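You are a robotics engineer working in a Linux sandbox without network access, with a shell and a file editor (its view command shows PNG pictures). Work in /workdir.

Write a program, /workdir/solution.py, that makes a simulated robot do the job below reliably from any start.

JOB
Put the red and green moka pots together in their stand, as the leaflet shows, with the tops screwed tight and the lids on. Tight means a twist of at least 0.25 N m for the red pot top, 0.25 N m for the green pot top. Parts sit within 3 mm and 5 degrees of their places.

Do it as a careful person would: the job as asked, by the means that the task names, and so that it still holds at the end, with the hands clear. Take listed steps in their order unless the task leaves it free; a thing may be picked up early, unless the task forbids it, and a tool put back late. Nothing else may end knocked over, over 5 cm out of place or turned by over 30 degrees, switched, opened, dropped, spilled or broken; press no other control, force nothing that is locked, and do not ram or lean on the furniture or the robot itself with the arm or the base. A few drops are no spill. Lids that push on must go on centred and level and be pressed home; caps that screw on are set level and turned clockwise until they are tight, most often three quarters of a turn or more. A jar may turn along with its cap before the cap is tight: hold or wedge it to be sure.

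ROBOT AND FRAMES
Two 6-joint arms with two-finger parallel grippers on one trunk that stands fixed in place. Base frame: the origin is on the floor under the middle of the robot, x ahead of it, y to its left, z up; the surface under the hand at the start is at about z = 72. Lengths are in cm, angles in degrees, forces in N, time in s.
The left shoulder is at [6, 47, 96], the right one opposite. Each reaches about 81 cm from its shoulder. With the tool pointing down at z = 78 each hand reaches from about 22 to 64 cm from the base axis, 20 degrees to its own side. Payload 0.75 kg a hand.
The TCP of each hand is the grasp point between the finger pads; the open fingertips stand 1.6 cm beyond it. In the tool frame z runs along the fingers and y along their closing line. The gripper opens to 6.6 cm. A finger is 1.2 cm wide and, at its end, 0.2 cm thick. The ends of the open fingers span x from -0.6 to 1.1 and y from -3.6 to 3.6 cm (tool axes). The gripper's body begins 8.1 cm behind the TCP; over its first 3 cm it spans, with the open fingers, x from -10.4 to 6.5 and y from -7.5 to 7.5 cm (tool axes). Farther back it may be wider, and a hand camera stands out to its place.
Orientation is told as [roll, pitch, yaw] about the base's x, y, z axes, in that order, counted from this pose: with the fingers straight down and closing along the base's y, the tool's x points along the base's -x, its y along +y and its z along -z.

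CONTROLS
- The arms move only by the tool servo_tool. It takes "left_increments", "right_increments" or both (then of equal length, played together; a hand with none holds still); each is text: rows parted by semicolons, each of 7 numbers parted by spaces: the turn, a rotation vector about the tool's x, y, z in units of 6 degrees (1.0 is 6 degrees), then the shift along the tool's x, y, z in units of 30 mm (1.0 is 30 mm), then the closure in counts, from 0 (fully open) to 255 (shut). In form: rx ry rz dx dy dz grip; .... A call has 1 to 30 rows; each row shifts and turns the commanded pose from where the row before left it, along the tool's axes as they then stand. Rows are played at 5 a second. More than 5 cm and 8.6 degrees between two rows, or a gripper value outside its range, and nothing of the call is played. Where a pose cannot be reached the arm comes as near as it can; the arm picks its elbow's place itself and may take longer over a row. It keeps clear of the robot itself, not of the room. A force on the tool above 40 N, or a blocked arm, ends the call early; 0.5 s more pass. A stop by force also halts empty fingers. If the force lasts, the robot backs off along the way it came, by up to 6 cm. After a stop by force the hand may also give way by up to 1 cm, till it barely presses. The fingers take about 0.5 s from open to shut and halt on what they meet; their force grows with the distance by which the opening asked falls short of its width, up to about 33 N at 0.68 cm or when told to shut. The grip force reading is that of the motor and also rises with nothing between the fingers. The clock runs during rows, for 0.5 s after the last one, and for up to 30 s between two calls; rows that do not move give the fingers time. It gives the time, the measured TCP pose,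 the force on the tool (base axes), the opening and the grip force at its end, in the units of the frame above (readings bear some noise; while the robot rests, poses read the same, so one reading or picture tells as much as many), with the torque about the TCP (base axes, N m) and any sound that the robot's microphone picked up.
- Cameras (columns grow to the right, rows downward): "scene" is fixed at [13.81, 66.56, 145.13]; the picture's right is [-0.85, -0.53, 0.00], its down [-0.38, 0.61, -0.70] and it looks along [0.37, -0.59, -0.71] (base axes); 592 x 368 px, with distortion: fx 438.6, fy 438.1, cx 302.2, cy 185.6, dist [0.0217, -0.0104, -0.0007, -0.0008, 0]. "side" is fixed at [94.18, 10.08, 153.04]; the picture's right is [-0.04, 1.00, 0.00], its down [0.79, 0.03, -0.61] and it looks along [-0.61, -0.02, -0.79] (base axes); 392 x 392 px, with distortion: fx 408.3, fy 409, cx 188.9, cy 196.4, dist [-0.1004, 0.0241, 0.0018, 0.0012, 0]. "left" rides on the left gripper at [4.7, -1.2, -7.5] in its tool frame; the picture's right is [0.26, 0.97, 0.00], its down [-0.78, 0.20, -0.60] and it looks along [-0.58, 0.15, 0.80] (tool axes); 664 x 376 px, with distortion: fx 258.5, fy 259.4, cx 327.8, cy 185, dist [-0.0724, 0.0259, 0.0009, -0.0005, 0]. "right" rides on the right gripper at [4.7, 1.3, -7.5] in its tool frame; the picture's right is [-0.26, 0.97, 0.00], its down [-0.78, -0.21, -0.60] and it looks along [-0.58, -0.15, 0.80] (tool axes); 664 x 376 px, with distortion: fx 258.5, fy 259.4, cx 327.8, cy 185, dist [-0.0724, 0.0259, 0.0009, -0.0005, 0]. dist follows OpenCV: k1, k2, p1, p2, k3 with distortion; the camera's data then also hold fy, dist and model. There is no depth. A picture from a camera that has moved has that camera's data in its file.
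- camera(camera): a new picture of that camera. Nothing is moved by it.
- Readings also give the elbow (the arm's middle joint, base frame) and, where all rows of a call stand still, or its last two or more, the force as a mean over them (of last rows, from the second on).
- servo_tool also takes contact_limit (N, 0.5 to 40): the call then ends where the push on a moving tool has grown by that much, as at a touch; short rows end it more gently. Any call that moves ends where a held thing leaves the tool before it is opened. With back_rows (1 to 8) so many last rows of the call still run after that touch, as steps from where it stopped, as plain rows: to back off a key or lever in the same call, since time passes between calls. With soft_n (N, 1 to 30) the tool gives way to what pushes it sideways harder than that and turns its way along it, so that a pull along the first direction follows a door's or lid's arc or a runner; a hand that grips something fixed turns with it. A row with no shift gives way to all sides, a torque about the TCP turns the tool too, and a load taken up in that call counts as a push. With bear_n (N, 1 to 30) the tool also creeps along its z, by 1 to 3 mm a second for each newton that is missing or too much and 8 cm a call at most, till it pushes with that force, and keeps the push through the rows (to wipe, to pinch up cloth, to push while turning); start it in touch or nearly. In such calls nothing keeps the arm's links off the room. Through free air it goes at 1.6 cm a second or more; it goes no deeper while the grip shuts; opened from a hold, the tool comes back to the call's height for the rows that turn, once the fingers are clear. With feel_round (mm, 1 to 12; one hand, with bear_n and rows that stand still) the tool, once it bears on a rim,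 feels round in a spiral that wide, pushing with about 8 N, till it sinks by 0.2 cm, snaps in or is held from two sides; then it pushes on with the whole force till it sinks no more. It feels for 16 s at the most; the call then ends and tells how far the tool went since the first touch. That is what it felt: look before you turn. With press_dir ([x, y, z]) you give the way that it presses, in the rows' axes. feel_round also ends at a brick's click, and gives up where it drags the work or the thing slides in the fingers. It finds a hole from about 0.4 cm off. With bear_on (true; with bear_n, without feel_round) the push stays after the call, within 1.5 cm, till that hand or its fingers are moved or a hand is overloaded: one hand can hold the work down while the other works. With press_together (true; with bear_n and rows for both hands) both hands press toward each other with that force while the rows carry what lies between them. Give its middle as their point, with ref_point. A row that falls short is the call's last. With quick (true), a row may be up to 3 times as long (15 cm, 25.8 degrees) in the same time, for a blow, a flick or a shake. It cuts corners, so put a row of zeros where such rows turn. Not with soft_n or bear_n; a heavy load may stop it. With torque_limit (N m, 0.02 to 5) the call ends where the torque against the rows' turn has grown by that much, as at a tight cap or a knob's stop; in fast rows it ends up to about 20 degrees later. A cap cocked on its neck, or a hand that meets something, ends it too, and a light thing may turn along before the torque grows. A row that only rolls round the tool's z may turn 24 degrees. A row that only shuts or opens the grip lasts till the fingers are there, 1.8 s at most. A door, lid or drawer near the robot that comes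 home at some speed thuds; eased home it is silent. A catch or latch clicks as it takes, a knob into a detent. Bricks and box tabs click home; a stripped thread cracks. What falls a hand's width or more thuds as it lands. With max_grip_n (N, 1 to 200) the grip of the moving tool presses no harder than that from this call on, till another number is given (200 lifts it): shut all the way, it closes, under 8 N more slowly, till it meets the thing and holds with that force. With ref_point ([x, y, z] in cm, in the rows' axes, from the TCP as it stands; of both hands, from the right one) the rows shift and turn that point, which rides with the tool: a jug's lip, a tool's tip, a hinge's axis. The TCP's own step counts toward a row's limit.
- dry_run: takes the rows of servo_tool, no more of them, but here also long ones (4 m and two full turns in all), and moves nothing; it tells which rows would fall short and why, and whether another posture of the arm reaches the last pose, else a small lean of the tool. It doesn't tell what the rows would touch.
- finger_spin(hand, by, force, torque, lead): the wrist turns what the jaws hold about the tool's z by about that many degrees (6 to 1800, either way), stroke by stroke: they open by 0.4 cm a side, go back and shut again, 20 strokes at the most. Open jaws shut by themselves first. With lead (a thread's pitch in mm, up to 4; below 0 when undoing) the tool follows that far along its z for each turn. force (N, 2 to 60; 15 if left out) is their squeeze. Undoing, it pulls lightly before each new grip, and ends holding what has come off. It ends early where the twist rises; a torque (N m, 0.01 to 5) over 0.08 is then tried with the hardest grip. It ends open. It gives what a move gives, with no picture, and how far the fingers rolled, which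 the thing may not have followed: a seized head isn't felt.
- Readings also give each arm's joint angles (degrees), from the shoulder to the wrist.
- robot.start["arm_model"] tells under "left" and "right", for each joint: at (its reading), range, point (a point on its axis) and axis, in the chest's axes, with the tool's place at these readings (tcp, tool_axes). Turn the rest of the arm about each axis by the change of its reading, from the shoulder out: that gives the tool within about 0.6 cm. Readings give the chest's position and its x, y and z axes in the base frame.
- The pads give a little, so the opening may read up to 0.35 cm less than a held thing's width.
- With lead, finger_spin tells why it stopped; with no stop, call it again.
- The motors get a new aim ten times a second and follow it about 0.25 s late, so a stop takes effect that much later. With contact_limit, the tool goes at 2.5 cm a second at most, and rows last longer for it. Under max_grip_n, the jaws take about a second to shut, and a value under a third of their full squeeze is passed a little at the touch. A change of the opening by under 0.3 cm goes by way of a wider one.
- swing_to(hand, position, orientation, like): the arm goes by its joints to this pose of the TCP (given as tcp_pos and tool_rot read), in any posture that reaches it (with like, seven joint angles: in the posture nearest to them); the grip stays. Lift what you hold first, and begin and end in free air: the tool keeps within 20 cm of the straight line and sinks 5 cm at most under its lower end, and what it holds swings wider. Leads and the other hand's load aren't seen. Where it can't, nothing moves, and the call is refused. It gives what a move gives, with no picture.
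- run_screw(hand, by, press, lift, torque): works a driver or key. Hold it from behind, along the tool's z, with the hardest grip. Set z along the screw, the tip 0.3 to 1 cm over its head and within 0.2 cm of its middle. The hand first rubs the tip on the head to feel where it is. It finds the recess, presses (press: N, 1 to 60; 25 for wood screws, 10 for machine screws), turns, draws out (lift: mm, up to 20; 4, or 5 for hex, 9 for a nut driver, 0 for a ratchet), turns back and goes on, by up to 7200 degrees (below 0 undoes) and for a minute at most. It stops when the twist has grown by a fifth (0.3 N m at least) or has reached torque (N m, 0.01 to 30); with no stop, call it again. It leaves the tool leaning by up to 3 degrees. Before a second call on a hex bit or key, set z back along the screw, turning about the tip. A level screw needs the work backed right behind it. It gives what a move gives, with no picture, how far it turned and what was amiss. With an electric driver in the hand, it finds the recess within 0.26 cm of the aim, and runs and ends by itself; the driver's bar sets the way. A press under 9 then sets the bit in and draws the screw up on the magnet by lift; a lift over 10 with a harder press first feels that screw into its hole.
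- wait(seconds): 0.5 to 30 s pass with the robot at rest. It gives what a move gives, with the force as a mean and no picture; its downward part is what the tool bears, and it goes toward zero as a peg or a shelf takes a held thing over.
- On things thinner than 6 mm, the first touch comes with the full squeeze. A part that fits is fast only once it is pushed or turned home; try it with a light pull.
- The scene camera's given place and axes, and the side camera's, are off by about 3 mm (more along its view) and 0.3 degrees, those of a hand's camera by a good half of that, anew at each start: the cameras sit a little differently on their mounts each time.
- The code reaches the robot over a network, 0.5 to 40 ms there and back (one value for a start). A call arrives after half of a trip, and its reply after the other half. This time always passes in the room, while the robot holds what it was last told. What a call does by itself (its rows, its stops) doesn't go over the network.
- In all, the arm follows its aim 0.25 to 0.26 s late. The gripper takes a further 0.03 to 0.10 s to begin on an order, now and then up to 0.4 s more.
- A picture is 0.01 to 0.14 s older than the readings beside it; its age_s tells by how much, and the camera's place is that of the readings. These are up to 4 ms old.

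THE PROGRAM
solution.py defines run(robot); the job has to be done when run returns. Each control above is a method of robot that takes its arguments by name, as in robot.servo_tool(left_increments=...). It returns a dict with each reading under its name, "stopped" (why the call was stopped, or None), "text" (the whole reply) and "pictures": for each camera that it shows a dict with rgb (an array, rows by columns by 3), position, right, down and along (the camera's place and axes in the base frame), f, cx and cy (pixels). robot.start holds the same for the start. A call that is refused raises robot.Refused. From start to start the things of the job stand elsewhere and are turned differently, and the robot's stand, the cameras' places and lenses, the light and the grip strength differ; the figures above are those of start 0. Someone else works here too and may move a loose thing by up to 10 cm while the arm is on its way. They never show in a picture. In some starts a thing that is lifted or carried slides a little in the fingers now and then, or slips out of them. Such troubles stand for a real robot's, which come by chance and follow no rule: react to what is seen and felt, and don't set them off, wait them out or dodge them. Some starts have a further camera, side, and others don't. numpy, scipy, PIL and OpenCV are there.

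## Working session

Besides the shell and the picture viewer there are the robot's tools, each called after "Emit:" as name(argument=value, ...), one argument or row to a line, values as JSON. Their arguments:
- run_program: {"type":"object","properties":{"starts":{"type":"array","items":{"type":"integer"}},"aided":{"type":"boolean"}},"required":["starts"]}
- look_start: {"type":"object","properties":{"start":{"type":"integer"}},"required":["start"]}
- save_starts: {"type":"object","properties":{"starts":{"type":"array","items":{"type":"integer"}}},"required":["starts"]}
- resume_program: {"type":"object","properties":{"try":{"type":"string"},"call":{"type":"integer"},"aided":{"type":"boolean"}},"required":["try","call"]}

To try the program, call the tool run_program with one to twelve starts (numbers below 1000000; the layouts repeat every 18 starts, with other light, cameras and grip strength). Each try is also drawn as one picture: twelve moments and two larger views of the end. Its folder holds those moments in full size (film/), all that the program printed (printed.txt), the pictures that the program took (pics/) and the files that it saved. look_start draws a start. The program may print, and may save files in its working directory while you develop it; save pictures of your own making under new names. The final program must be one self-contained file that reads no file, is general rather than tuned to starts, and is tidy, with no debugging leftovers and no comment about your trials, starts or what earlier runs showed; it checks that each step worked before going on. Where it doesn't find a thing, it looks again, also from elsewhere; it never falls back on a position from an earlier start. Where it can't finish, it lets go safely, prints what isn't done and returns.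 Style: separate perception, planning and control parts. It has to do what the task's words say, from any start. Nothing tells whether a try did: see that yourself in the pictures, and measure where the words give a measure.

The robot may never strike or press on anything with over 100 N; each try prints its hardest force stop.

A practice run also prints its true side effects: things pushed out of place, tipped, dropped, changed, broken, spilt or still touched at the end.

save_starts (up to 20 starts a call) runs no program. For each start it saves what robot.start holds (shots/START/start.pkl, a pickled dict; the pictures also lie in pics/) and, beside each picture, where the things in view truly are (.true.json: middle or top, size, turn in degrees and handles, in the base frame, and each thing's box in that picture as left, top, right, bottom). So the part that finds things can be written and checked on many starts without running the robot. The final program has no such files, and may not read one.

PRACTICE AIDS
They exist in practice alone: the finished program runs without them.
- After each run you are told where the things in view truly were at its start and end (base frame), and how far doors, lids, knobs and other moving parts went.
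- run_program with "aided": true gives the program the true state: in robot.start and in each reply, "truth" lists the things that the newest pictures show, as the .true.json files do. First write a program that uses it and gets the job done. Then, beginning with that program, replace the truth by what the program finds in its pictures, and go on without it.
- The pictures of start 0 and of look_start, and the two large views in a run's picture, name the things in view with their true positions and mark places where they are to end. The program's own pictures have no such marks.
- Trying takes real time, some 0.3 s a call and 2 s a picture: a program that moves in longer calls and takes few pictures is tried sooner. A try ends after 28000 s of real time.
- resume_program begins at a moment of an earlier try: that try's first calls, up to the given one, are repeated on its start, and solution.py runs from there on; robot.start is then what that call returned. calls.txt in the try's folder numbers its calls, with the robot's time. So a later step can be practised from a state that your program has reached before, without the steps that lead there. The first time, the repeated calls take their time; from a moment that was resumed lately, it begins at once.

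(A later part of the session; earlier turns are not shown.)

Emit:
run_program(
  starts=[72,73,74,75,76,77,78,79,80,81,82,83],
  aided=true,
)

```text
start 72: the program ran to its end; ended at 2003 s after 1097 calls; force stops 1, the hardest at 40 N; side effects: none; picture: runs/028_start72/film.png
truly, at the start (base frame, cm): pot stand middle [44.9, 9.1, 74.4], turned -90.0 degrees; large boiler middle [33.3, 22.7, 76.3], turned -90.0 degrees; large filled funnel middle [57.7, 32.9, 75.9], turned -165.0 degrees; large gasket middle [33.4, 4.5, 73.6], turned -90.0 degrees; large filter plate middle [55.8, 23.1, 74.5], turned -90.0 degrees; red pot lid middle [31.0, 32.5, 74.7], turned -89.0 degrees; small boiler middle [36.0, -4.4, 75.9], turned -176.0 degrees; small filled funnel middle [55.4, -13.8, 75.5], turned 5.0 degrees; small gasket middle [33.3, 13.5, 73.6], turned -90.0 degrees; small filter plate middle [55.9, -4.9, 74.5], turned -90.0 degrees; green pot lid middle [35.3, -14.2, 74.7], turned 121.0 degrees; red pot top middle [45.8, 30.1, 76.9], turned -180.0 degrees; green pot top middle [46.1, -11.9, 76.4], turned -180.0 degrees; moka parts board middle [44.4, 9.1, 73.4], turned -90.0 degrees; yellow bar cloth middle [35.3, 45.5, 74.1]; walnut divider middle [37.7, -32.5, 73.0], turned -90.0 degrees
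truly, at the end (base frame, cm): pot stand middle [42.6, 10.6, 74.4], turned -90.0 degrees; large boiler middle [42.8, 16.7, 77.8], turned -107.0 degrees; large filled funnel middle [42.8, 16.7, 78.3], turned 148.0 degrees; large gasket middle [42.8, 16.7, 81.0], turned -139.0 degrees; large filter plate middle [42.7, 16.7, 81.8], turned -130.0 degrees; red pot lid middle [42.7, 16.7, 87.9], turned -99.0 degrees; small boiler middle [42.6, 4.7, 77.4], turned 120.0 degrees; small filled funnel middle [42.6, 4.8, 77.9], turned -63.0 degrees; small gasket middle [42.6, 4.8, 80.2], turned 139.0 degrees; small filter plate middle [42.7, 4.9, 81.0], turned -177.0 degrees; green pot lid middle [42.6, 4.8, 86.1], turned 129.0 degrees; red pot top middle [42.7, 18.3, 83.3], turned -88.0 degrees; green pot top middle [42.5, 6.3, 82.0], turned -86.0 degrees; yellow bar cloth middle [35.3, 45.5, 74.1]; walnut divider middle [37.7, -32.5, 73.0], turned -90.0 degrees; red napkin middle [51.1, 44.3, 73.6]
Setback: the fingers missed the stand
Both pots are put together.
calls 1097 pics 93 t 2003.2 real 2704

start 73: the program ran to its end; ended at 1838 s after 975 calls; force stops 0; side effects: none; picture: runs/028_start73/film.png
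truly, at the start (base frame, cm): pot stand middle [43.9, 7.4, 74.4], turned -89.0 degrees; large boiler middle [32.2, 20.9, 76.3], turned -89.0 degrees; large filled funnel middle [54.5, -15.8, 75.9], turned 42.0 degrees; large gasket middle [29.8, -1.4, 73.6], turned -141.0 degrees; large filter plate middle [54.7, 21.6, 74.5], turned -89.0 degrees; red pot lid middle [32.1, 30.2, 74.7], turned -89.0 degrees; small boiler middle [31.1, 13.6, 75.9], turned 177.0 degrees; small filled funnel middle [54.8, 12.6, 75.5], turned -89.0 degrees; small gasket middle [54.2, 6.1, 73.6], turned 34.0 degrees; small filter plate middle [55.1, -6.4, 74.5], turned -89.0 degrees; green pot lid middle [32.8, -15.8, 74.7], turned -89.0 degrees; red pot top middle [51.7, 32.7, 76.9], turned -6.0 degrees; green pot top middle [42.5, -9.5, 76.4], turned -22.0 degrees; moka parts board middle [43.4, 7.4, 73.4], turned -89.0 degrees; yellow bar cloth middle [35.4, 45.4, 74.1]; walnut divider middle [37.7, -32.5, 73.0], turned -90.0 degrees
truly, at the end (base frame, cm): pot stand middle [40.5, 7.9, 74.4], turned -89.0 degrees; large boiler middle [40.3, 13.9, 77.8], turned 98.0 degrees; large filled funnel middle [40.4, 13.9, 78.3], turned -125.0 degrees; large gasket middle [40.3, 13.9, 81.0], turned 10.0 degrees; large filter plate middle [40.4, 14.0, 81.8], turned 54.0 degrees; red pot lid middle [40.3, 13.9, 87.9], turned -101.0 degrees; small boiler middle [40.6, 2.0, 77.4], turned -108.0 degrees; small filled funnel middle [40.6, 2.0, 77.9], turned -24.0 degrees; small gasket middle [40.6, 2.0, 80.2], turned 109.0 degrees; small filter plate middle [40.5, 1.9, 81.0], turned 1.0 degrees; green pot lid middle [40.6, 2.1, 86.1], turned -83.0 degrees; red pot top middle [40.2, 15.5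, 83.3], turned -86.0 degrees; green pot top middle [40.5, 3.6, 82.0], turned -84.0 degrees; yellow bar cloth middle [35.4, 45.4, 74.1]; walnut divider middle [37.7, -32.5, 73.0], turned -90.0 degrees; red napkin middle [51.1, 44.2, 73.6]
Both pots are put together.
calls 975 pics 85 t 1838.1 real 2515

start 74: the program ran to its end; ended at 458 s after 202 calls; force stops 0; side effects: none; picture: runs/028_start74/film.png
truly, at the start (base frame, cm): pot stand middle [43.0, -2.2, 74.4], turned 87.0 degrees; large boiler middle [32.6, 12.9, 76.3], turned -91.0 degrees; large filled funnel middle [57.3, -7.9, 75.9], turned 125.0 degrees; large gasket middle [36.6, 21.9, 73.6], turned -100.0 degrees; large filter plate middle [55.1, 13.0, 74.5], turned -91.0 degrees; red pot lid middle [41.7, 14.1, 74.7], turned -177.0 degrees; small boiler middle [31.1, -10.4, 75.9], turned -55.0 degrees; small filled funnel middle [51.7, 0.7, 75.5], turned -69.0 degrees; small gasket middle [30.4, 3.6, 73.6], turned 92.0 degrees; small filter plate middle [54.9, -15.0, 74.5], turned -91.0 degrees; green pot lid middle [30.4, -21.9, 74.7], turned -173.0 degrees; red pot top middle [56.2, 20.6, 76.9], turned 172.0 degrees; green pot top middle [50.5, -24.0, 76.4], turned -17.0 degrees; moka parts board middle [43.5, -0.9, 73.4], turned -91.0 degrees; yellow bar cloth middle [35.3, 35.5, 74.1]; red napkin middle [51.1, 34.3, 73.6]
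truly, at the end (base frame, cm): pot stand middle [39.6, -0.5, 74.4], turned 86.0 degrees; large boiler middle [41.0, 7.2, 78.5], turned -67.0 degrees; large filled funnel middle [57.3, -7.9, 75.9], turned 125.0 degrees; large gasket middle [36.6, 21.9, 73.6], turned -100.0 degrees; large filter plate middle [55.1, 13.0, 74.5], turned -91.0 degrees; red pot lid middle [41.7, 14.1, 74.7], turned -177.0 degrees; small boiler middle [31.1, -10.4, 75.9], turned -55.0 degrees; small filled funnel middle [51.7, 0.7, 75.5], turned -69.0 degrees; small gasket middle [30.4, 3.6, 73.6], turned 92.0 degrees; small filter plate middle [54.9, -15.0, 74.5], turned -91.0 degrees; green pot lid middle [30.4, -21.9, 74.7], turned -173.0 degrees; red pot top middle [56.2, 20.6, 76.9], turned 172.0 degrees; green pot top middle [50.5, -24.0, 76.4], turned -17.0 degrees; walnut divider middle [37.7, -42.5, 73.0], turned -90.0 degrees; yellow bar cloth middle [35.3, 35.5, 74.1]; red napkin middle [51.1, 34.3, 73.6]
Setback: the large boiler isn't where it was
Setback: the large boiler slipped in the fingers
Setback: the large boiler slipped in the fingers
Stopped: the large boiler can't be found
Not done: the large boiler isn't in its place; the large funnel isn't in its place; the large gasket isn't in its place; the large plate isn't in its place; the large top isn't in its place; the large lid isn't in its place; the small boiler isn't in its place; the small funnel isn't in its place; the small gasket isn't in its place; the small plate isn't in its place; the small top isn't in its place; the small lid isn't in its place
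calls 202 pics 81 t 457.5 real 750

start 75: the program ran to its end; ended at 2237 s after 1213 calls; force stops 0; side effects: pot small lid is still touched; picture: runs/028_start75/film.png
truly, at the start (base frame, cm): pot stand middle [40.2, 12.5, 74.4], turned -89.0 degrees; large boiler middle [28.4, 26.0, 76.3], turned -89.0 degrees; large filled funnel middle [49.2, 8.0, 75.9], turned 37.0 degrees; large gasket middle [52.1, -8.7, 73.6], turned 132.0 degrees; large filter plate middle [50.9, 26.7, 74.5], turned -89.0 degrees; red pot lid middle [28.2, 35.3, 74.7], turned -89.0 degrees; small boiler middle [27.8, 4.9, 75.9], turned -59.0 degrees; small filled funnel middle [51.1, 17.7, 75.5], turned -89.0 degrees; small gasket middle [27.2, 13.4, 73.6], turned 28.0 degrees; small filter plate middle [51.5, -1.3, 74.5], turned -89.0 degrees; green pot lid middle [29.2, -10.7, 74.7], turned -89.0 degrees; red pot top middle [39.0, 32.2, 76.9], turned 0.0 degrees; green pot top middle [40.7, -5.9, 76.4], turned -116.0 degrees; moka parts board middle [39.7, 12.5, 73.4], turned -89.0 degrees; walnut divider middle [32.7, -27.5, 73.0], turned -90.0 degrees; moka leaflet middle [71.9, 7.4, 85.3], turned -92.0 degrees
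truly, at the end (base frame, cm): pot stand middle [40.6, 14.1, 74.4], turned -90.0 degrees; large boiler middle [40.6, 20.1, 77.8], turned 72.0 degrees; large filled funnel middle [40.6, 20.1, 78.3], turned -165.0 degrees; large gasket middle [40.6, 20.0, 81.0], turned -32.0 degrees; large filter plate middle [40.5, 20.0, 81.8], turned 46.0 degrees; red pot lid middle [40.6, 20.1, 87.9], turned -98.0 degrees; small boiler middle [40.4, 8.2, 77.4], turned 144.0 degrees; small filled funnel middle [40.5, 8.1, 77.9], turned 71.0 degrees; small gasket middle [40.4, 8.1, 80.2], turned -150.0 degrees; small filter plate middle [40.5, 8.1, 81.0], turned 96.0 degrees; green pot lid middle [34.1, 15.1, 91.8], turned 46.0 degrees; red pot top middle [40.6, 21.7, 83.3], turned -90.0 degrees; green pot top middle [40.3, 9.8, 82.0], turned -84.0 degrees; moka parts board middle [39.8, 12.7, 73.4], turned -89.0 degrees; walnut divider middle [32.7, -27.5, 73.0], turned -90.0 degrees; walnut divider middle [50.0, -27.5, 73.0], turned -90.0 degrees
Setback: the large top didn't go in
Setback: the large top isn't where it was
Setback: the small top isn't where it was
Setback: the small top isn't where it was
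Setback: the small top isn't where it was
Setback: the small top isn't where it was
Traceback (most recent call last):
  File "solution.py", line 2062, in dev_run
    try: _run(R)
         ~~~~^^^
  File "solution.py", line 1954, in run
    task()
    ~~~~^^
  File "solution.py", line 1928, in work
    if not self.step():
           ~~~~~~~~~^^
  File "solution.py", line 2030, in step
    r=f(s,*a,**k)
  File "solution.py", line 1896, in step
    self.put()
    ~~~~~~~~^^
  File "solution.py", line 1743, in put
    self.put_in_place(yaw)
    ~~~~~~~~~~~~~~~~~^^^^^
  File "solution.py", line 1798, in put_in_place
    self.line_up(yaw)
    ~~~~~~~~~~~~^^^^^
  File "solution.py", line 1786, in line_up
    self.travel(pose)
    ~~~~~~~~~~~^^^^^^
  File "solution.py", line 1576, in travel
    self.check_move(arm.follow(poses, rest=1))
                    ~~~~~~~~~~^^^^^^^^^^^^^^^
  File "solution.py", line 1411, in follow
    stopped = self.play(commands + commands[-1:] * rest, **options)
  File "solution.py", line 1368, in play
    stopped = self.send(rows, **options)
  File "solution.py", line 1376, in send
    reply = self.robot.servo_tool(**{f"{self.side}_increments": increments}, **options)
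  File "solution.py", line 1970, in f
    if time.time()-s.t0>s.limit or s.n>s.most: raise SystemError('dev limit')
                                               ^^^^^^^^^^^^^^^^^^^^^^^^^^^^^^
SystemError: dev limit
calls 1213 pics 125 t 2235.9 real 3002

start 76: the program ran to its end; ended at 648 s after 339 calls; force stops 0; side effects: none; picture: runs/028_start76/film.png
truly, at the start (base frame, cm): pot stand middle [40.5, 12.0, 74.4], turned -90.0 degrees; large boiler middle [26.4, 24.0, 76.3], turned 20.0 degrees; large filled funnel middle [51.5, 7.0, 75.9], turned -90.0 degrees; large gasket middle [29.8, 8.5, 73.6], turned -139.0 degrees; large filter plate middle [51.5, 26.0, 74.5], turned -90.0 degrees; red pot lid middle [26.9, 34.2, 74.7], turned 154.0 degrees; small boiler middle [54.6, -8.4, 75.9], turned 177.0 degrees; small filled funnel middle [51.5, 17.0, 75.5], turned -90.0 degrees; small gasket middle [29.0, 16.5, 73.6], turned -90.0 degrees; small filter plate middle [51.5, -2.0, 74.5], turned -90.0 degrees; green pot lid middle [26.0, -9.7, 74.7], turned 115.0 degrees; red pot top middle [40.4, 30.0, 76.9], turned -13.0 degrees; green pot top middle [37.8, -5.5, 76.4], turned -9.0 degrees; walnut divider middle [32.7, -27.5, 73.0], turned -90.0 degrees; moka parts board middle [40.0, 12.0, 73.4], turned -90.0 degrees; walnut divider middle [50.0, -27.5, 73.0], turned -90.0 degrees
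truly, at the end (base frame, cm): pot stand middle [40.5, 12.0, 74.4], turned -90.0 degrees; large boiler middle [40.6, 17.9, 77.8], turned 28.0 degrees; large filled funnel middle [40.6, 17.9, 78.4], turned -90.0 degrees; large gasket middle [29.2, 3.6, 73.6], turned -139.0 degrees; large filter plate middle [51.5, 26.0, 74.5], turned -90.0 degrees; red pot lid middle [26.9, 34.2, 74.7], turned 154.0 degrees; small boiler middle [40.5, 6.1, 77.4], turned -163.0 degrees; small filled funnel middle [40.5, 6.1, 78.0], turned -106.0 degrees; small gasket middle [29.0, 16.5, 73.6], turned -90.0 degrees; small filter plate middle [51.5, -2.0, 74.5], turned -90.0 degrees; green pot lid middle [26.0, -9.7, 74.7], turned 115.0 degrees; red pot top middle [40.4, 30.0, 76.9], turned -13.0 degrees; green pot top middle [37.8, -5.5, 76.4], turned -9.0 degrees; yellow bar cloth middle [30.4, 50.4, 74.1]; red napkin middle [46.1, 49.2, 73.6]; walnut divider middle [32.7, -27.5, 73.0], turned -90.0 degrees
Setback: the large gasket isn't where it was
Setback: the large gasket isn't where it was
Setback: the large gasket isn't where it was
Setback: the large gasket isn't where it was
Setback: the large gasket isn't where it was
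Setback: the large gasket isn't where it was
Setback: the large gasket isn't where it was
Stopped: the large gasket isn't where it was
Not done: the large gasket isn't in its place; the large plate isn't in its place; the large top isn't in its place; the large lid isn't in its place; the small gasket isn't in its place; the small plate isn't in its place; the small top isn't in its place; the small lid isn't in its place
calls 339 pics 77 t 647.5 real 1007

start 77: the program ran to its end; ended at 1911 s after 1058 calls; force stops 0; side effects: none; picture: runs/028_start77/film.png
truly, at the start (base frame, cm): pot stand middle [45.5, 7.0, 74.4], turned -90.0 degrees; large boiler middle [31.4, 20.1, 76.3], turned 159.0 degrees; large filled funnel middle [55.9, -16.6, 75.9], turned 112.0 degrees; large gasket middle [34.0, 2.5, 73.6], turned -90.0 degrees; large filter plate middle [56.5, 21.0, 74.5], turned -90.0 degrees; red pot lid middle [34.1, 32.3, 74.7], turned 124.0 degrees; small boiler middle [34.0, -6.7, 75.9], turned -90.0 degrees; small filled funnel middle [59.1, 13.6, 75.5], turned 97.0 degrees; small gasket middle [36.1, 9.9, 73.6], turned 104.0 degrees; small filter plate middle [56.5, -7.0, 74.5], turned -90.0 degrees; green pot lid middle [34.0, -16.0, 74.7], turned -90.0 degrees; red pot top middle [51.9, 30.2, 76.9], turned -45.0 degrees; green pot top middle [45.0, -11.7, 76.4], turned 77.0 degrees; walnut divider middle [37.7, -32.5, 73.0], turned -90.0 degrees; walnut divider middle [55.0, -32.5, 73.0], turned -90.0 degrees; oak linen tray middle [59.2, -32.5, 73.8], turned -90.0 degrees
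truly, at the end (base frame, cm): pot stand middle [43.7, 10.3, 74.4], turned -90.0 degrees; large boiler middle [43.7, 16.2, 77.8], turned -28.0 degrees; large filled funnel middle [43.6, 16.2, 78.3], turned -59.0 degrees; large gasket middle [43.7, 16.2, 81.0], turned 49.0 degrees; large filter plate middle [43.7, 16.2, 81.8], turned 60.0 degrees; red pot lid middle [43.6, 16.2, 87.9], turned 111.0 degrees; small boiler middle [43.6, 4.2, 77.4], turned -28.0 degrees; small filled funnel middle [43.5, 4.2, 77.9], turned 126.0 degrees; small gasket middle [43.5, 4.3, 80.2], turned 98.0 degrees; small filter plate middle [43.5, 4.3, 81.0], turned -28.0 degrees; green pot lid middle [43.6, 4.3, 86.1], turned -87.0 degrees; red pot top middle [43.6, 17.8, 83.3], turned -88.0 degrees; green pot top middle [43.5, 5.8, 82.0], turned -90.0 degrees; yellow bar cloth middle [35.4, 45.4, 74.1]; walnut divider middle [37.7, -32.5, 73.0], turned -90.0 degrees; red napkin middle [51.1, 44.2, 73.6]
Both pots are put together.
calls 1058 pics 85 t 1910.8 real 2574

start 78: the program ran to its end; ended at 2181 s after 1247 calls; force stops 5, the hardest at 40 N; side effects: none; picture: runs/028_start78/film.png
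truly, at the start (base frame, cm): pot stand middle [43.2, 7.6, 74.4], turned -90.0 degrees; large boiler middle [31.7, 21.3, 76.3], turned -90.0 degrees; large filled funnel middle [45.8, -8.6, 75.9], turned 170.0 degrees; large gasket middle [28.3, 5.4, 73.6], turned 91.0 degrees; large filter plate middle [54.2, 21.6, 74.5], turned -90.0 degrees; red pot lid middle [29.9, 34.2, 74.7], turned 90.0 degrees; small boiler middle [28.0, -6.3, 75.9], turned -180.0 degrees; small filled funnel middle [57.6, 11.9, 75.5], turned -110.0 degrees; small gasket middle [53.6, 32.9, 73.6], turned 151.0 degrees; small filter plate middle [54.2, -6.4, 74.5], turned -90.0 degrees; green pot lid middle [56.2, -13.4, 74.7], turned 37.0 degrees; red pot top middle [44.3, 28.6, 76.9], turned 180.0 degrees; green pot top middle [45.9, -16.9, 76.4], turned 179.0 degrees; walnut divider middle [37.7, -32.5, 73.0], turned -90.0 degrees; walnut divider middle [55.0, -32.5, 73.0], turned -90.0 degrees; moka parts board middle [42.7, 7.6, 73.4], turned -90.0 degrees
truly, at the end (base frame, cm): pot stand middle [37.0, 5.3, 74.4], turned -90.0 degrees; large boiler middle [37.1, 11.4, 77.8], turned -107.0 degrees; large gasket middle [37.1, 11.4, 81.0], turned 59.0 degrees; large filter plate middle [37.1, 11.4, 81.8], turned -124.0 degrees; red pot lid middle [29.8, 34.5, 74.7], turned 90.0 degrees; small boiler middle [37.0, -0.6, 77.4], turned -24.0 degrees; small filled funnel middle [37.0, -0.6, 78.0], turned 32.0 degrees; small gasket middle [37.0, -0.6, 80.2], turned -7.0 degrees; small filter plate middle [37.0, -0.6, 81.0], turned 82.0 degrees; green pot lid middle [55.9, -13.2, 74.7], turned 37.0 degrees; red pot top middle [36.9, 13.0, 83.3], turned -82.0 degrees; green pot top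 middle [35.8, -1.7, 82.4], turned 41.0 degrees; moka parts board middle [42.5, 7.9, 73.4], turned -90.0 degrees; yellow bar cloth middle [35.4, 45.4, 74.1]; walnut divider middle [37.7, -32.5, 73.0], turned -90.0 degrees; red napkin middle [51.1, 44.2, 73.6]
Setback: the small gasket doesn't sit right
Setback: the large plate doesn't sit right
Setback: the large plate doesn't sit right
Setback: the large plate doesn't sit right
Traceback (most recent call last):
  File "solution.py", line 2062, in dev_run
    try: _run(R)
         ~~~~^^^
  File "solution.py", line 1954, in run
    task()
    ~~~~^^
  File "solution.py", line 1928, in work
    if not self.step():
           ~~~~~~~~~^^
  File "solution.py", line 2030, in step
    r=f(s,*a,**k)
  File "solution.py", line 1898, in step
    self.screw(tops[0])
    ~~~~~~~~~~^^^^^^^^^
  File "solution.py", line 1886, in screw
    self.open_and_rise(depth)
    ~~~~~~~~~~~~~~~~~~^^^^^^^
  File "solution.py", line 1715, in open_and_rise
    self.arm.rise(depth + 0.3, FINGERTIP)
    ~~~~~~~~~~~~~^^^^^^^^^^^^^^^^^^^^^^^^
  File "solution.py", line 2030, in rise
    r=f(s,*a,**k)
  File "solution.py", line 1465, in rise
    stopped = self.play([command])
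  File "solution.py", line 1368, in play
    stopped = self.send(rows, **options)
  File "solution.py", line 1376, in send
    reply = self.robot.servo_tool(**{f"{self.side}_increments": increments}, **options)
  File "solution.py", line 1970, in f
    if time.time()-s.t0>s.limit or s.n>s.most: raise SystemError('dev limit')
                                               ^^^^^^^^^^^^^^^^^^^^^^^^^^^^^^
SystemError: dev limit
calls 1247 pics 94 t 2180.5 real 3001

start 79: the program ran to its end; ended at 1491 s after 777 calls; force stops 0; side effects: none; picture: runs/028_start79/film.png
truly, at the start (base frame, cm): pot stand middle [44.9, 7.1, 74.4], turned -90.0 degrees; large boiler middle [34.4, 17.2, 76.3], turned 174.0 degrees; large filled funnel middle [53.9, 8.4, 75.9], turned 114.0 degrees; large gasket middle [33.0, 7.9, 73.6], turned 109.0 degrees; large filter plate middle [55.9, 21.1, 74.5], turned -90.0 degrees; red pot lid middle [38.4, 28.6, 74.7], turned 139.0 degrees; small boiler middle [41.4, -9.2, 75.9], turned -177.0 degrees; small filled funnel middle [47.3, 21.7, 75.5], turned 16.0 degrees; small gasket middle [46.7, 30.7, 73.6], turned -179.0 degrees; small filter plate middle [55.9, -6.9, 74.5], turned -90.0 degrees; green pot lid middle [30.9, -12.4, 74.7], turned -108.0 degrees; red pot top middle [56.1, 30.0, 76.9], turned 108.0 degrees; green pot top middle [56.4, -15.4, 76.4], turned -71.0 degrees; walnut divider middle [37.7, -32.5, 73.0], turned -90.0 degrees; walnut divider middle [55.0, -32.5, 73.0], turned -90.0 degrees; oak linen tray middle [59.2, -32.5, 73.8], turned -90.0 degrees
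truly, at the end (base frame, cm): pot stand middle [42.8, 8.9, 74.4], turned -90.0 degrees; large boiler middle [50.5, 29.2, 76.3], turned -151.0 degrees; large filled funnel middle [50.5, 29.3, 76.9], turned 145.0 degrees; large gasket middle [50.5, 29.3, 79.5], turned 137.0 degrees; large filter plate middle [50.5, 29.2, 80.3], turned -64.0 degrees; red pot lid middle [38.4, 28.6, 74.7], turned 139.0 degrees; small boiler middle [42.9, 2.9, 77.4], turned -170.0 degrees; small filled funnel middle [42.9, 2.8, 78.0], turned -52.0 degrees; small gasket middle [42.9, 2.8, 80.2], turned 175.0 degrees; small filter plate middle [42.9, 2.8, 81.0], turned -79.0 degrees; green pot lid middle [30.9, -12.4, 74.7], turned -108.0 degrees; red pot top middle [51.9, 28.4, 82.2], turned 146.0 degrees; green pot top middle [56.4, -15.4, 76.4], turned -71.0 degrees; yellow bar cloth middle [35.3, 45.5, 74.1]; walnut divider middle [37.7, -32.5, 73.0], turned -90.0 degrees; red napkin middle [51.1, 44.3, 73.6]
Setback: the large plate doesn't sit right
Setback: the large top doesn't sit right
Setback: the large plate isn't where it was
Setback: the large top didn't stay where it was put
Stopped: the large top can't be found
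Not done: the large plate isn't in its place; the large top isn't in its place; the large lid isn't in its place; the small top isn't in its place; the small lid isn't in its place
calls 777 pics 138 t 1491.5 real 2092

start 80: the program did not end by itself; ended at 64 s after 46 calls; force stops 0; side effects: none; picture: runs/028_start80/film.png
truly, at the start (base frame, cm): pot stand middle [46.1, 8.0, 74.4], turned -90.0 degrees; large boiler middle [36.1, 19.8, 76.3], turned -71.0 degrees; large filled funnel middle [57.2, 3.0, 75.9], turned -90.0 degrees; large gasket middle [34.7, 3.4, 73.6], turned -90.0 degrees; large filter plate middle [57.1, 22.0, 74.5], turned -90.0 degrees; red pot lid middle [34.9, 28.4, 74.7], turned 3.0 degrees; small boiler middle [31.1, -3.2, 75.9], turned -177.0 degrees; small filled funnel middle [55.1, 10.3, 75.5], turned 139.0 degrees; small gasket middle [36.6, -13.8, 73.6], turned 104.0 degrees; small filter plate middle [57.2, -6.0, 74.5], turned -90.0 degrees; green pot lid middle [58.7, -13.1, 74.7], turned -25.0 degrees; red pot top middle [45.2, 30.9, 76.9], turned 37.0 degrees; green pot top middle [47.3, -13.0, 76.4], turned -180.0 degrees; moka parts board middle [45.6, 8.0, 73.4], turned -90.0 degrees; walnut divider middle [37.7, -32.5, 73.0], turned -90.0 degrees; walnut divider middle [55.0, -32.5, 73.0], turned -90.0 degrees
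truly, at the end (base frame, cm): pot stand middle [46.1, 8.0, 74.4], turned -90.0 degrees; large boiler middle [36.1, 19.8, 76.3], turned -71.0 degrees; large filled funnel middle [57.2, 3.0, 75.9], turned -90.0 degrees; large gasket middle [34.7, 3.4, 73.6], turned -90.0 degrees; large filter plate middle [57.1, 22.0, 74.5], turned -90.0 degrees; red pot lid middle [34.9, 28.4, 74.7], turned 3.0 degrees; small boiler middle [31.1, -3.2, 75.9], turned -177.0 degrees; small filled funnel middle [55.1, 10.3, 75.5], turned 139.0 degrees; small gasket middle [36.6, -13.8, 73.6], turned 104.0 degrees; small filter plate middle [57.2, -6.0, 74.5], turned -90.0 degrees; green pot lid middle [58.7, -13.1, 74.7], turned -25.0 degrees; red pot top middle [45.2, 30.9, 76.9], turned 37.0 degrees; green pot top middle [47.3, -13.0, 76.4], turned -180.0 degrees; yellow bar cloth middle [35.4, 45.4, 74.1]; moka parts board middle [45.6, 8.0, 73.4], turned -90.0 degrees; walnut divider middle [37.7, -32.5, 73.0], turned -90.0 degrees

start 81: the program ran to its end; ended at 1975 s after 1088 calls; force stops 0; side effects: none; picture: runs/028_start81/film.png
truly, at the start (base frame, cm): pot stand middle [45.5, 12.0, 74.4], turned -90.0 degrees; large boiler middle [35.1, 25.0, 76.3], turned -173.0 degrees; large filled funnel middle [57.9, 12.2, 75.9], turned -94.0 degrees; large gasket middle [34.0, 7.5, 73.6], turned -90.0 degrees; large filter plate middle [56.5, 26.0, 74.5], turned -90.0 degrees; red pot lid middle [45.3, 32.0, 74.7], turned -35.0 degrees; small boiler middle [31.8, -2.2, 75.9], turned 20.0 degrees; small filled funnel middle [54.8, -11.6, 75.5], turned -174.0 degrees; small gasket middle [34.0, 16.5, 73.6], turned -90.0 degrees; small filter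 plate middle [56.5, -2.0, 74.5], turned -90.0 degrees; green pot lid middle [32.1, -10.6, 74.7], turned 180.0 degrees; red pot top middle [58.5, 35.6, 76.9], turned 87.0 degrees; green pot top middle [46.6, -9.0, 76.4], turned -180.0 degrees; moka parts board middle [45.0, 12.0, 73.4], turned -90.0 degrees; walnut divider middle [37.7, -27.5, 73.0], turned -90.0 degrees; moka leaflet middle [77.0, 6.6, 85.3], turned -88.0 degrees
truly, at the end (base frame, cm): pot stand middle [45.3, 12.8, 74.4], turned -103.0 degrees; large boiler middle [46.8, 18.7, 77.8], turned 169.0 degrees; large filled funnel middle [46.8, 18.8, 78.3], turned -121.0 degrees; large gasket middle [46.7, 18.8, 81.0], turned -141.0 degrees; large filter plate middle [46.7, 18.8, 81.8], turned -134.0 degrees; red pot lid middle [46.7, 18.8, 87.9], turned -50.0 degrees; small boiler middle [44.0, 6.8, 77.4], turned -89.0 degrees; small filled funnel middle [44.0, 6.9, 77.9], turned 107.0 degrees; small gasket middle [44.0, 6.9, 80.2], turned 102.0 degrees; small filter plate middle [44.0, 7.0, 81.0], turned 127.0 degrees; green pot lid middle [44.0, 6.8, 86.1], turned -162.0 degrees; red pot top middle [47.1, 20.3, 83.3], turned -103.0 degrees; green pot top middle [44.3, 8.4, 82.0], turned -102.0 degrees; yellow bar cloth middle [35.4, 50.4, 74.1]; red napkin middle [51.1, 49.2, 73.6]; walnut divider middle [37.7, -27.5, 73.0], turned -90.0 degrees
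Setback: the large top isn't where it was
Both pots are put together.
calls 1088 pics 92 t 1974.7 real 2685

start 82: the program ran to its end; ended at 1997 s after 1096 calls; force stops 0; side effects: none; picture: runs/028_start82/film.png
truly, at the start (base frame, cm): pot stand middle [41.5, 10.8, 74.4], turned -87.0 degrees; large boiler middle [30.5, 27.7, 76.3], turned -86.0 degrees; large filled funnel middle [53.8, 9.6, 75.9], turned 49.0 degrees; large gasket middle [31.4, 7.4, 73.6], turned -157.0 degrees; large filter plate middle [51.5, 26.0, 74.5], turned -90.0 degrees; red pot lid middle [31.0, 37.9, 74.7], turned -152.0 degrees; small boiler middle [29.0, -1.7, 75.9], turned -90.0 degrees; small filled funnel middle [52.4, 32.5, 75.5], turned -85.0 degrees; small gasket middle [27.0, 16.5, 73.6], turned -165.0 degrees; small filter plate middle [51.5, -2.0, 74.5], turned -90.0 degrees; green pot lid middle [26.4, -12.0, 74.7], turned 67.0 degrees; red pot top middle [41.6, 33.0, 76.9], turned -180.0 degrees; green pot top middle [41.6, -9.0, 76.4], turned -180.0 degrees; moka parts board middle [40.0, 12.0, 73.4], turned -90.0 degrees; walnut divider middle [32.7, -27.5, 73.0], turned -90.0 degrees
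truly, at the end (base frame, cm): pot stand middle [42.4, 11.6, 74.4], turned -88.0 degrees; large boiler middle [42.2, 17.6, 77.8], turned -104.0 degrees; large filled funnel middle [42.1, 17.6, 78.3], turned 28.0 degrees; large gasket middle [42.1, 17.6, 81.0], turned 178.0 degrees; large filter plate middle [42.1, 17.6, 81.8], turned -128.0 degrees; red pot lid middle [42.1, 17.5, 87.9], turned -171.0 degrees; small boiler middle [42.6, 5.5, 77.4], turned -95.0 degrees; small filled funnel middle [42.6, 5.5, 77.9], turned -145.0 degrees; small gasket middle [42.5, 5.5, 80.2], turned 167.0 degrees; small filter plate middle [42.5, 5.5, 81.0], turned -117.0 degrees; green pot lid middle [42.6, 5.5, 86.1], turned 90.0 degrees; red pot top middle [42.0, 19.2, 83.3], turned -84.0 degrees; green pot top middle [42.4, 7.1, 81.9], turned -84.0 degrees; yellow bar cloth middle [30.3, 50.5, 74.1]; red napkin middle [46.1, 49.3, 73.6]; walnut divider middle [32.7, -27.5, 73.0], turned -90.0 degrees
Setback: the small top isn't where it was
Both pots are put together.
calls 1096 pics 91 t 1997.3 real 2674

start 83: the program ran to its end; ended at 1686 s after 939 calls; force stops 0; side effects: none; picture: runs/028_start83/film.png
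truly, at the start (base frame, cm): pot stand middle [45.5, 17.0, 74.4], turned -90.0 degrees; large boiler middle [34.0, 30.7, 76.3], turned -90.0 degrees; large filled funnel middle [56.5, 12.0, 75.9], turned -90.0 degrees; large gasket middle [34.0, 12.5, 73.6], turned -90.0 degrees; large filter plate middle [56.5, 31.0, 74.5], turned -90.0 degrees; red pot lid middle [33.9, 42.9, 74.7], turned -44.0 degrees; small boiler middle [36.6, 4.9, 75.9], turned 8.0 degrees; small filled funnel middle [59.7, 20.2, 75.5], turned 51.0 degrees; small gasket middle [34.9, 20.6, 73.6], turned -72.0 degrees; small filter plate middle [56.5, 3.0, 74.5], turned -90.0 degrees; green pot lid middle [36.9, -4.3, 74.7], turned 160.0 degrees; red pot top middle [53.5, 40.6, 76.9], turned -87.0 degrees; green pot top middle [46.6, -4.0, 76.4], turned -180.0 degrees; walnut divider middle [37.7, -22.5, 73.0], turned -90.0 degrees; red napkin middle [51.1, 54.2, 73.6]; moka parts board middle [45.0, 17.0, 73.4], turned -90.0 degrees
truly, at the end (base frame, cm): pot stand middle [45.6, 17.5, 74.4], turned -90.0 degrees; large boiler middle [45.5, 23.5, 77.8], turned 68.0 degrees; large filled funnel middle [45.5, 23.5, 78.3], turned 69.0 degrees; large gasket middle [45.5, 23.5, 81.0], turned 84.0 degrees; large filter plate middle [45.5, 23.4, 81.8], turned 48.0 degrees; red pot lid middle [45.6, 23.5, 87.9], turned -66.0 degrees; small boiler middle [45.7, 11.6, 77.4], turned -153.0 degrees; small filled funnel middle [45.7, 11.6, 77.9], turned -152.0 degrees; small gasket middle [45.6, 11.6, 80.2], turned 75.0 degrees; small filter plate middle [45.6, 11.6, 81.0], turned 76.0 degrees; green pot lid middle [45.7, 11.6, 86.1], turned 177.0 degrees; red pot top middle [45.4, 25.1, 83.3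], turned -87.0 degrees; green pot top middle [45.6, 13.1, 82.0], turned -86.0 degrees; yellow bar cloth middle [35.4, 55.4, 74.1]; red napkin middle [51.1, 54.2, 73.6]; walnut divider middle [37.7, -22.5, 73.0], turned -90.0 degrees
Both pots are put together.
calls 939 pics 86 t 1685.8 real 2376
```

```bash
cd /workdir
ls runs/028_start80; cat runs/028_start80/printed.txt; tail -3 runs/028_start80/calls.txt | cut -c1-200; tail -3 runs/028_start80/trace.txt | cut -c1-200; cat runs/028_start80/log.txt | head; free -g; echo; cut -c1-220 runs/028_start74/log.txt | tail -50
```

```text
calls.txt
film
film.png
log.txt
pics
printed.txt
solution.py
trace.txt
44 61.1 s camera
45 64.5 s servo_tool
46 64.5 s camera
41 servo_tool right rows 12 {} p [39.67, -6.76, 97.71] rot [10.9, 10.2, 171.1] F [11.6, 15.3, 3.6] M [-0.14, 0.18, -0.09] w 6.62 0.0 []
43 servo_tool right rows 12 {} p [42.45, -9.64, 94.6] rot [-14.3, 15.6, 103.7] F [-0.7, 1.2, 2.9] M [0.0, 0.04, 0.02] w 6.62 0.2 []
45 servo_tool right rows 14 {} p [45.79, -11.27, 91.6] rot [-12.6, -14.1, 37.8] F [10.1, 10.7, -0.6] M [-0.11, 0.14, -0.07] w 6.62 0.1 []
               total        used        free      shared  buff/cache   available
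Mem:               3           0           3           0           0           3
Swap:              0           0           0

== step at call 46 t 65 real 367
drag [-3.5  1.5  0. ]
  [22 #48] check_stand/measure_stand stand [43.88 -1.76 73.04] d [0.03 0.02 0.02] tilt [0.1 0.1] sup 0.78 seen 0.47  | true [43.  -2.2 73.2] off [ 0.88  0.44 -0.16] t0 y87.0
  settle True 2 [-0.01  0.   -1.9 ] [-0.09 -0.11  0.19]
  sink left 0.05 5 [0.05 0.09] p [ 43.31 -11.61  76.43] F [-3.2, -3.0, 3.2] M [-0.15, 0.21, 0.01] w 2.9 0.0
  grip (0.0, 20) p [ 43.44 -11.55  76.38] F [-2.7, -2.1, 3.2] M [0.28, -0.1, -0.01] w 1.4 21.0 
  grip (3.0,) p [ 40.31 -10.63  76.2 ] F [0.2, -0.1, 2.7] M [0.07, 0.04, -0.04] w 2.98 0.0 
  rise 5 [-0.12  0.03  1.49] 
  [23 #68] check_stand/measure_stand stand [40.46 -0.12 73.01] d [-0.09  0.25 -0.02] tilt [0.1 0.1] sup 0.84 seen 0.48  | true [39.6 -0.5 73.2] off [ 0.86  0.38 -0.19] t0 y86.0
== step at call 68 t 103 real 421
pick large boiler left lean 15 yaw -51->-57 cost 2.2 spot None
  [24 #71] step/pick large boiler [32.58 12.58 73.07] d [-0.81 -0.7  -0.  ] tilt [0.1 0. ] sup 0.16 seen 1.00 NONE | true [34.8 15.1 73.2] off [-2.22 -2.52 -0.13] t0 y-90.0
!! SETBACK 1 the large boiler isn't where it was | lost large boiler
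== step at call 80 t 142 real 455
pick large boiler left lean 15 yaw -47->-57 cost 2.2 spot None
  [30 #82] step/pick large boiler [35.53 15.44 73.07] d [ 0.01 -0.05  0.02] tilt [0.2 0.3] sup 0.91 seen 1.00  | true [34.8 15.1 73.2] off [ 0.73  0.34 -0.13] t0 y-90.0
  settle True 1 [-0.04 -0.06 -3.86] [ 0.06 -0.04 -0.08]
  sink left 0.04 11 [ 0.09 -0.15] p [35.28 15.78 78.24] F [-4.3, 4.2, 3.7] M [0.02, 0.07, 0.01] w 6.6 0.1
  grip (0.0, 20) p [35.31 15.7  78.21] F [-4.3, 4.3, 1.9] M [-0.08, -0.29, -0.03] w 5.95 20.1 
  [31 #97] measure_hold/measure_hold large boiler [35.55 15.42 73.11] d [ 0.02 -0.01  0.04] tilt [0.5 0.2] sup 0.84 seen 0.84  | true [34.8 15.1 73.2] off [ 0.75  0.32 -0.09] t0 y-90.0
    grasp [ 0.97 -0.01  5.03] [-15.    0.5]
  rise 3 [0.01 0.01 0.69] 
== step at call 100 t 179 real 496
!! SETBACK 2 the large boiler slipped in the fingers | lost large boiler
!! SETBACK 3 the large boiler slipped in the fingers | lost large boiler
```

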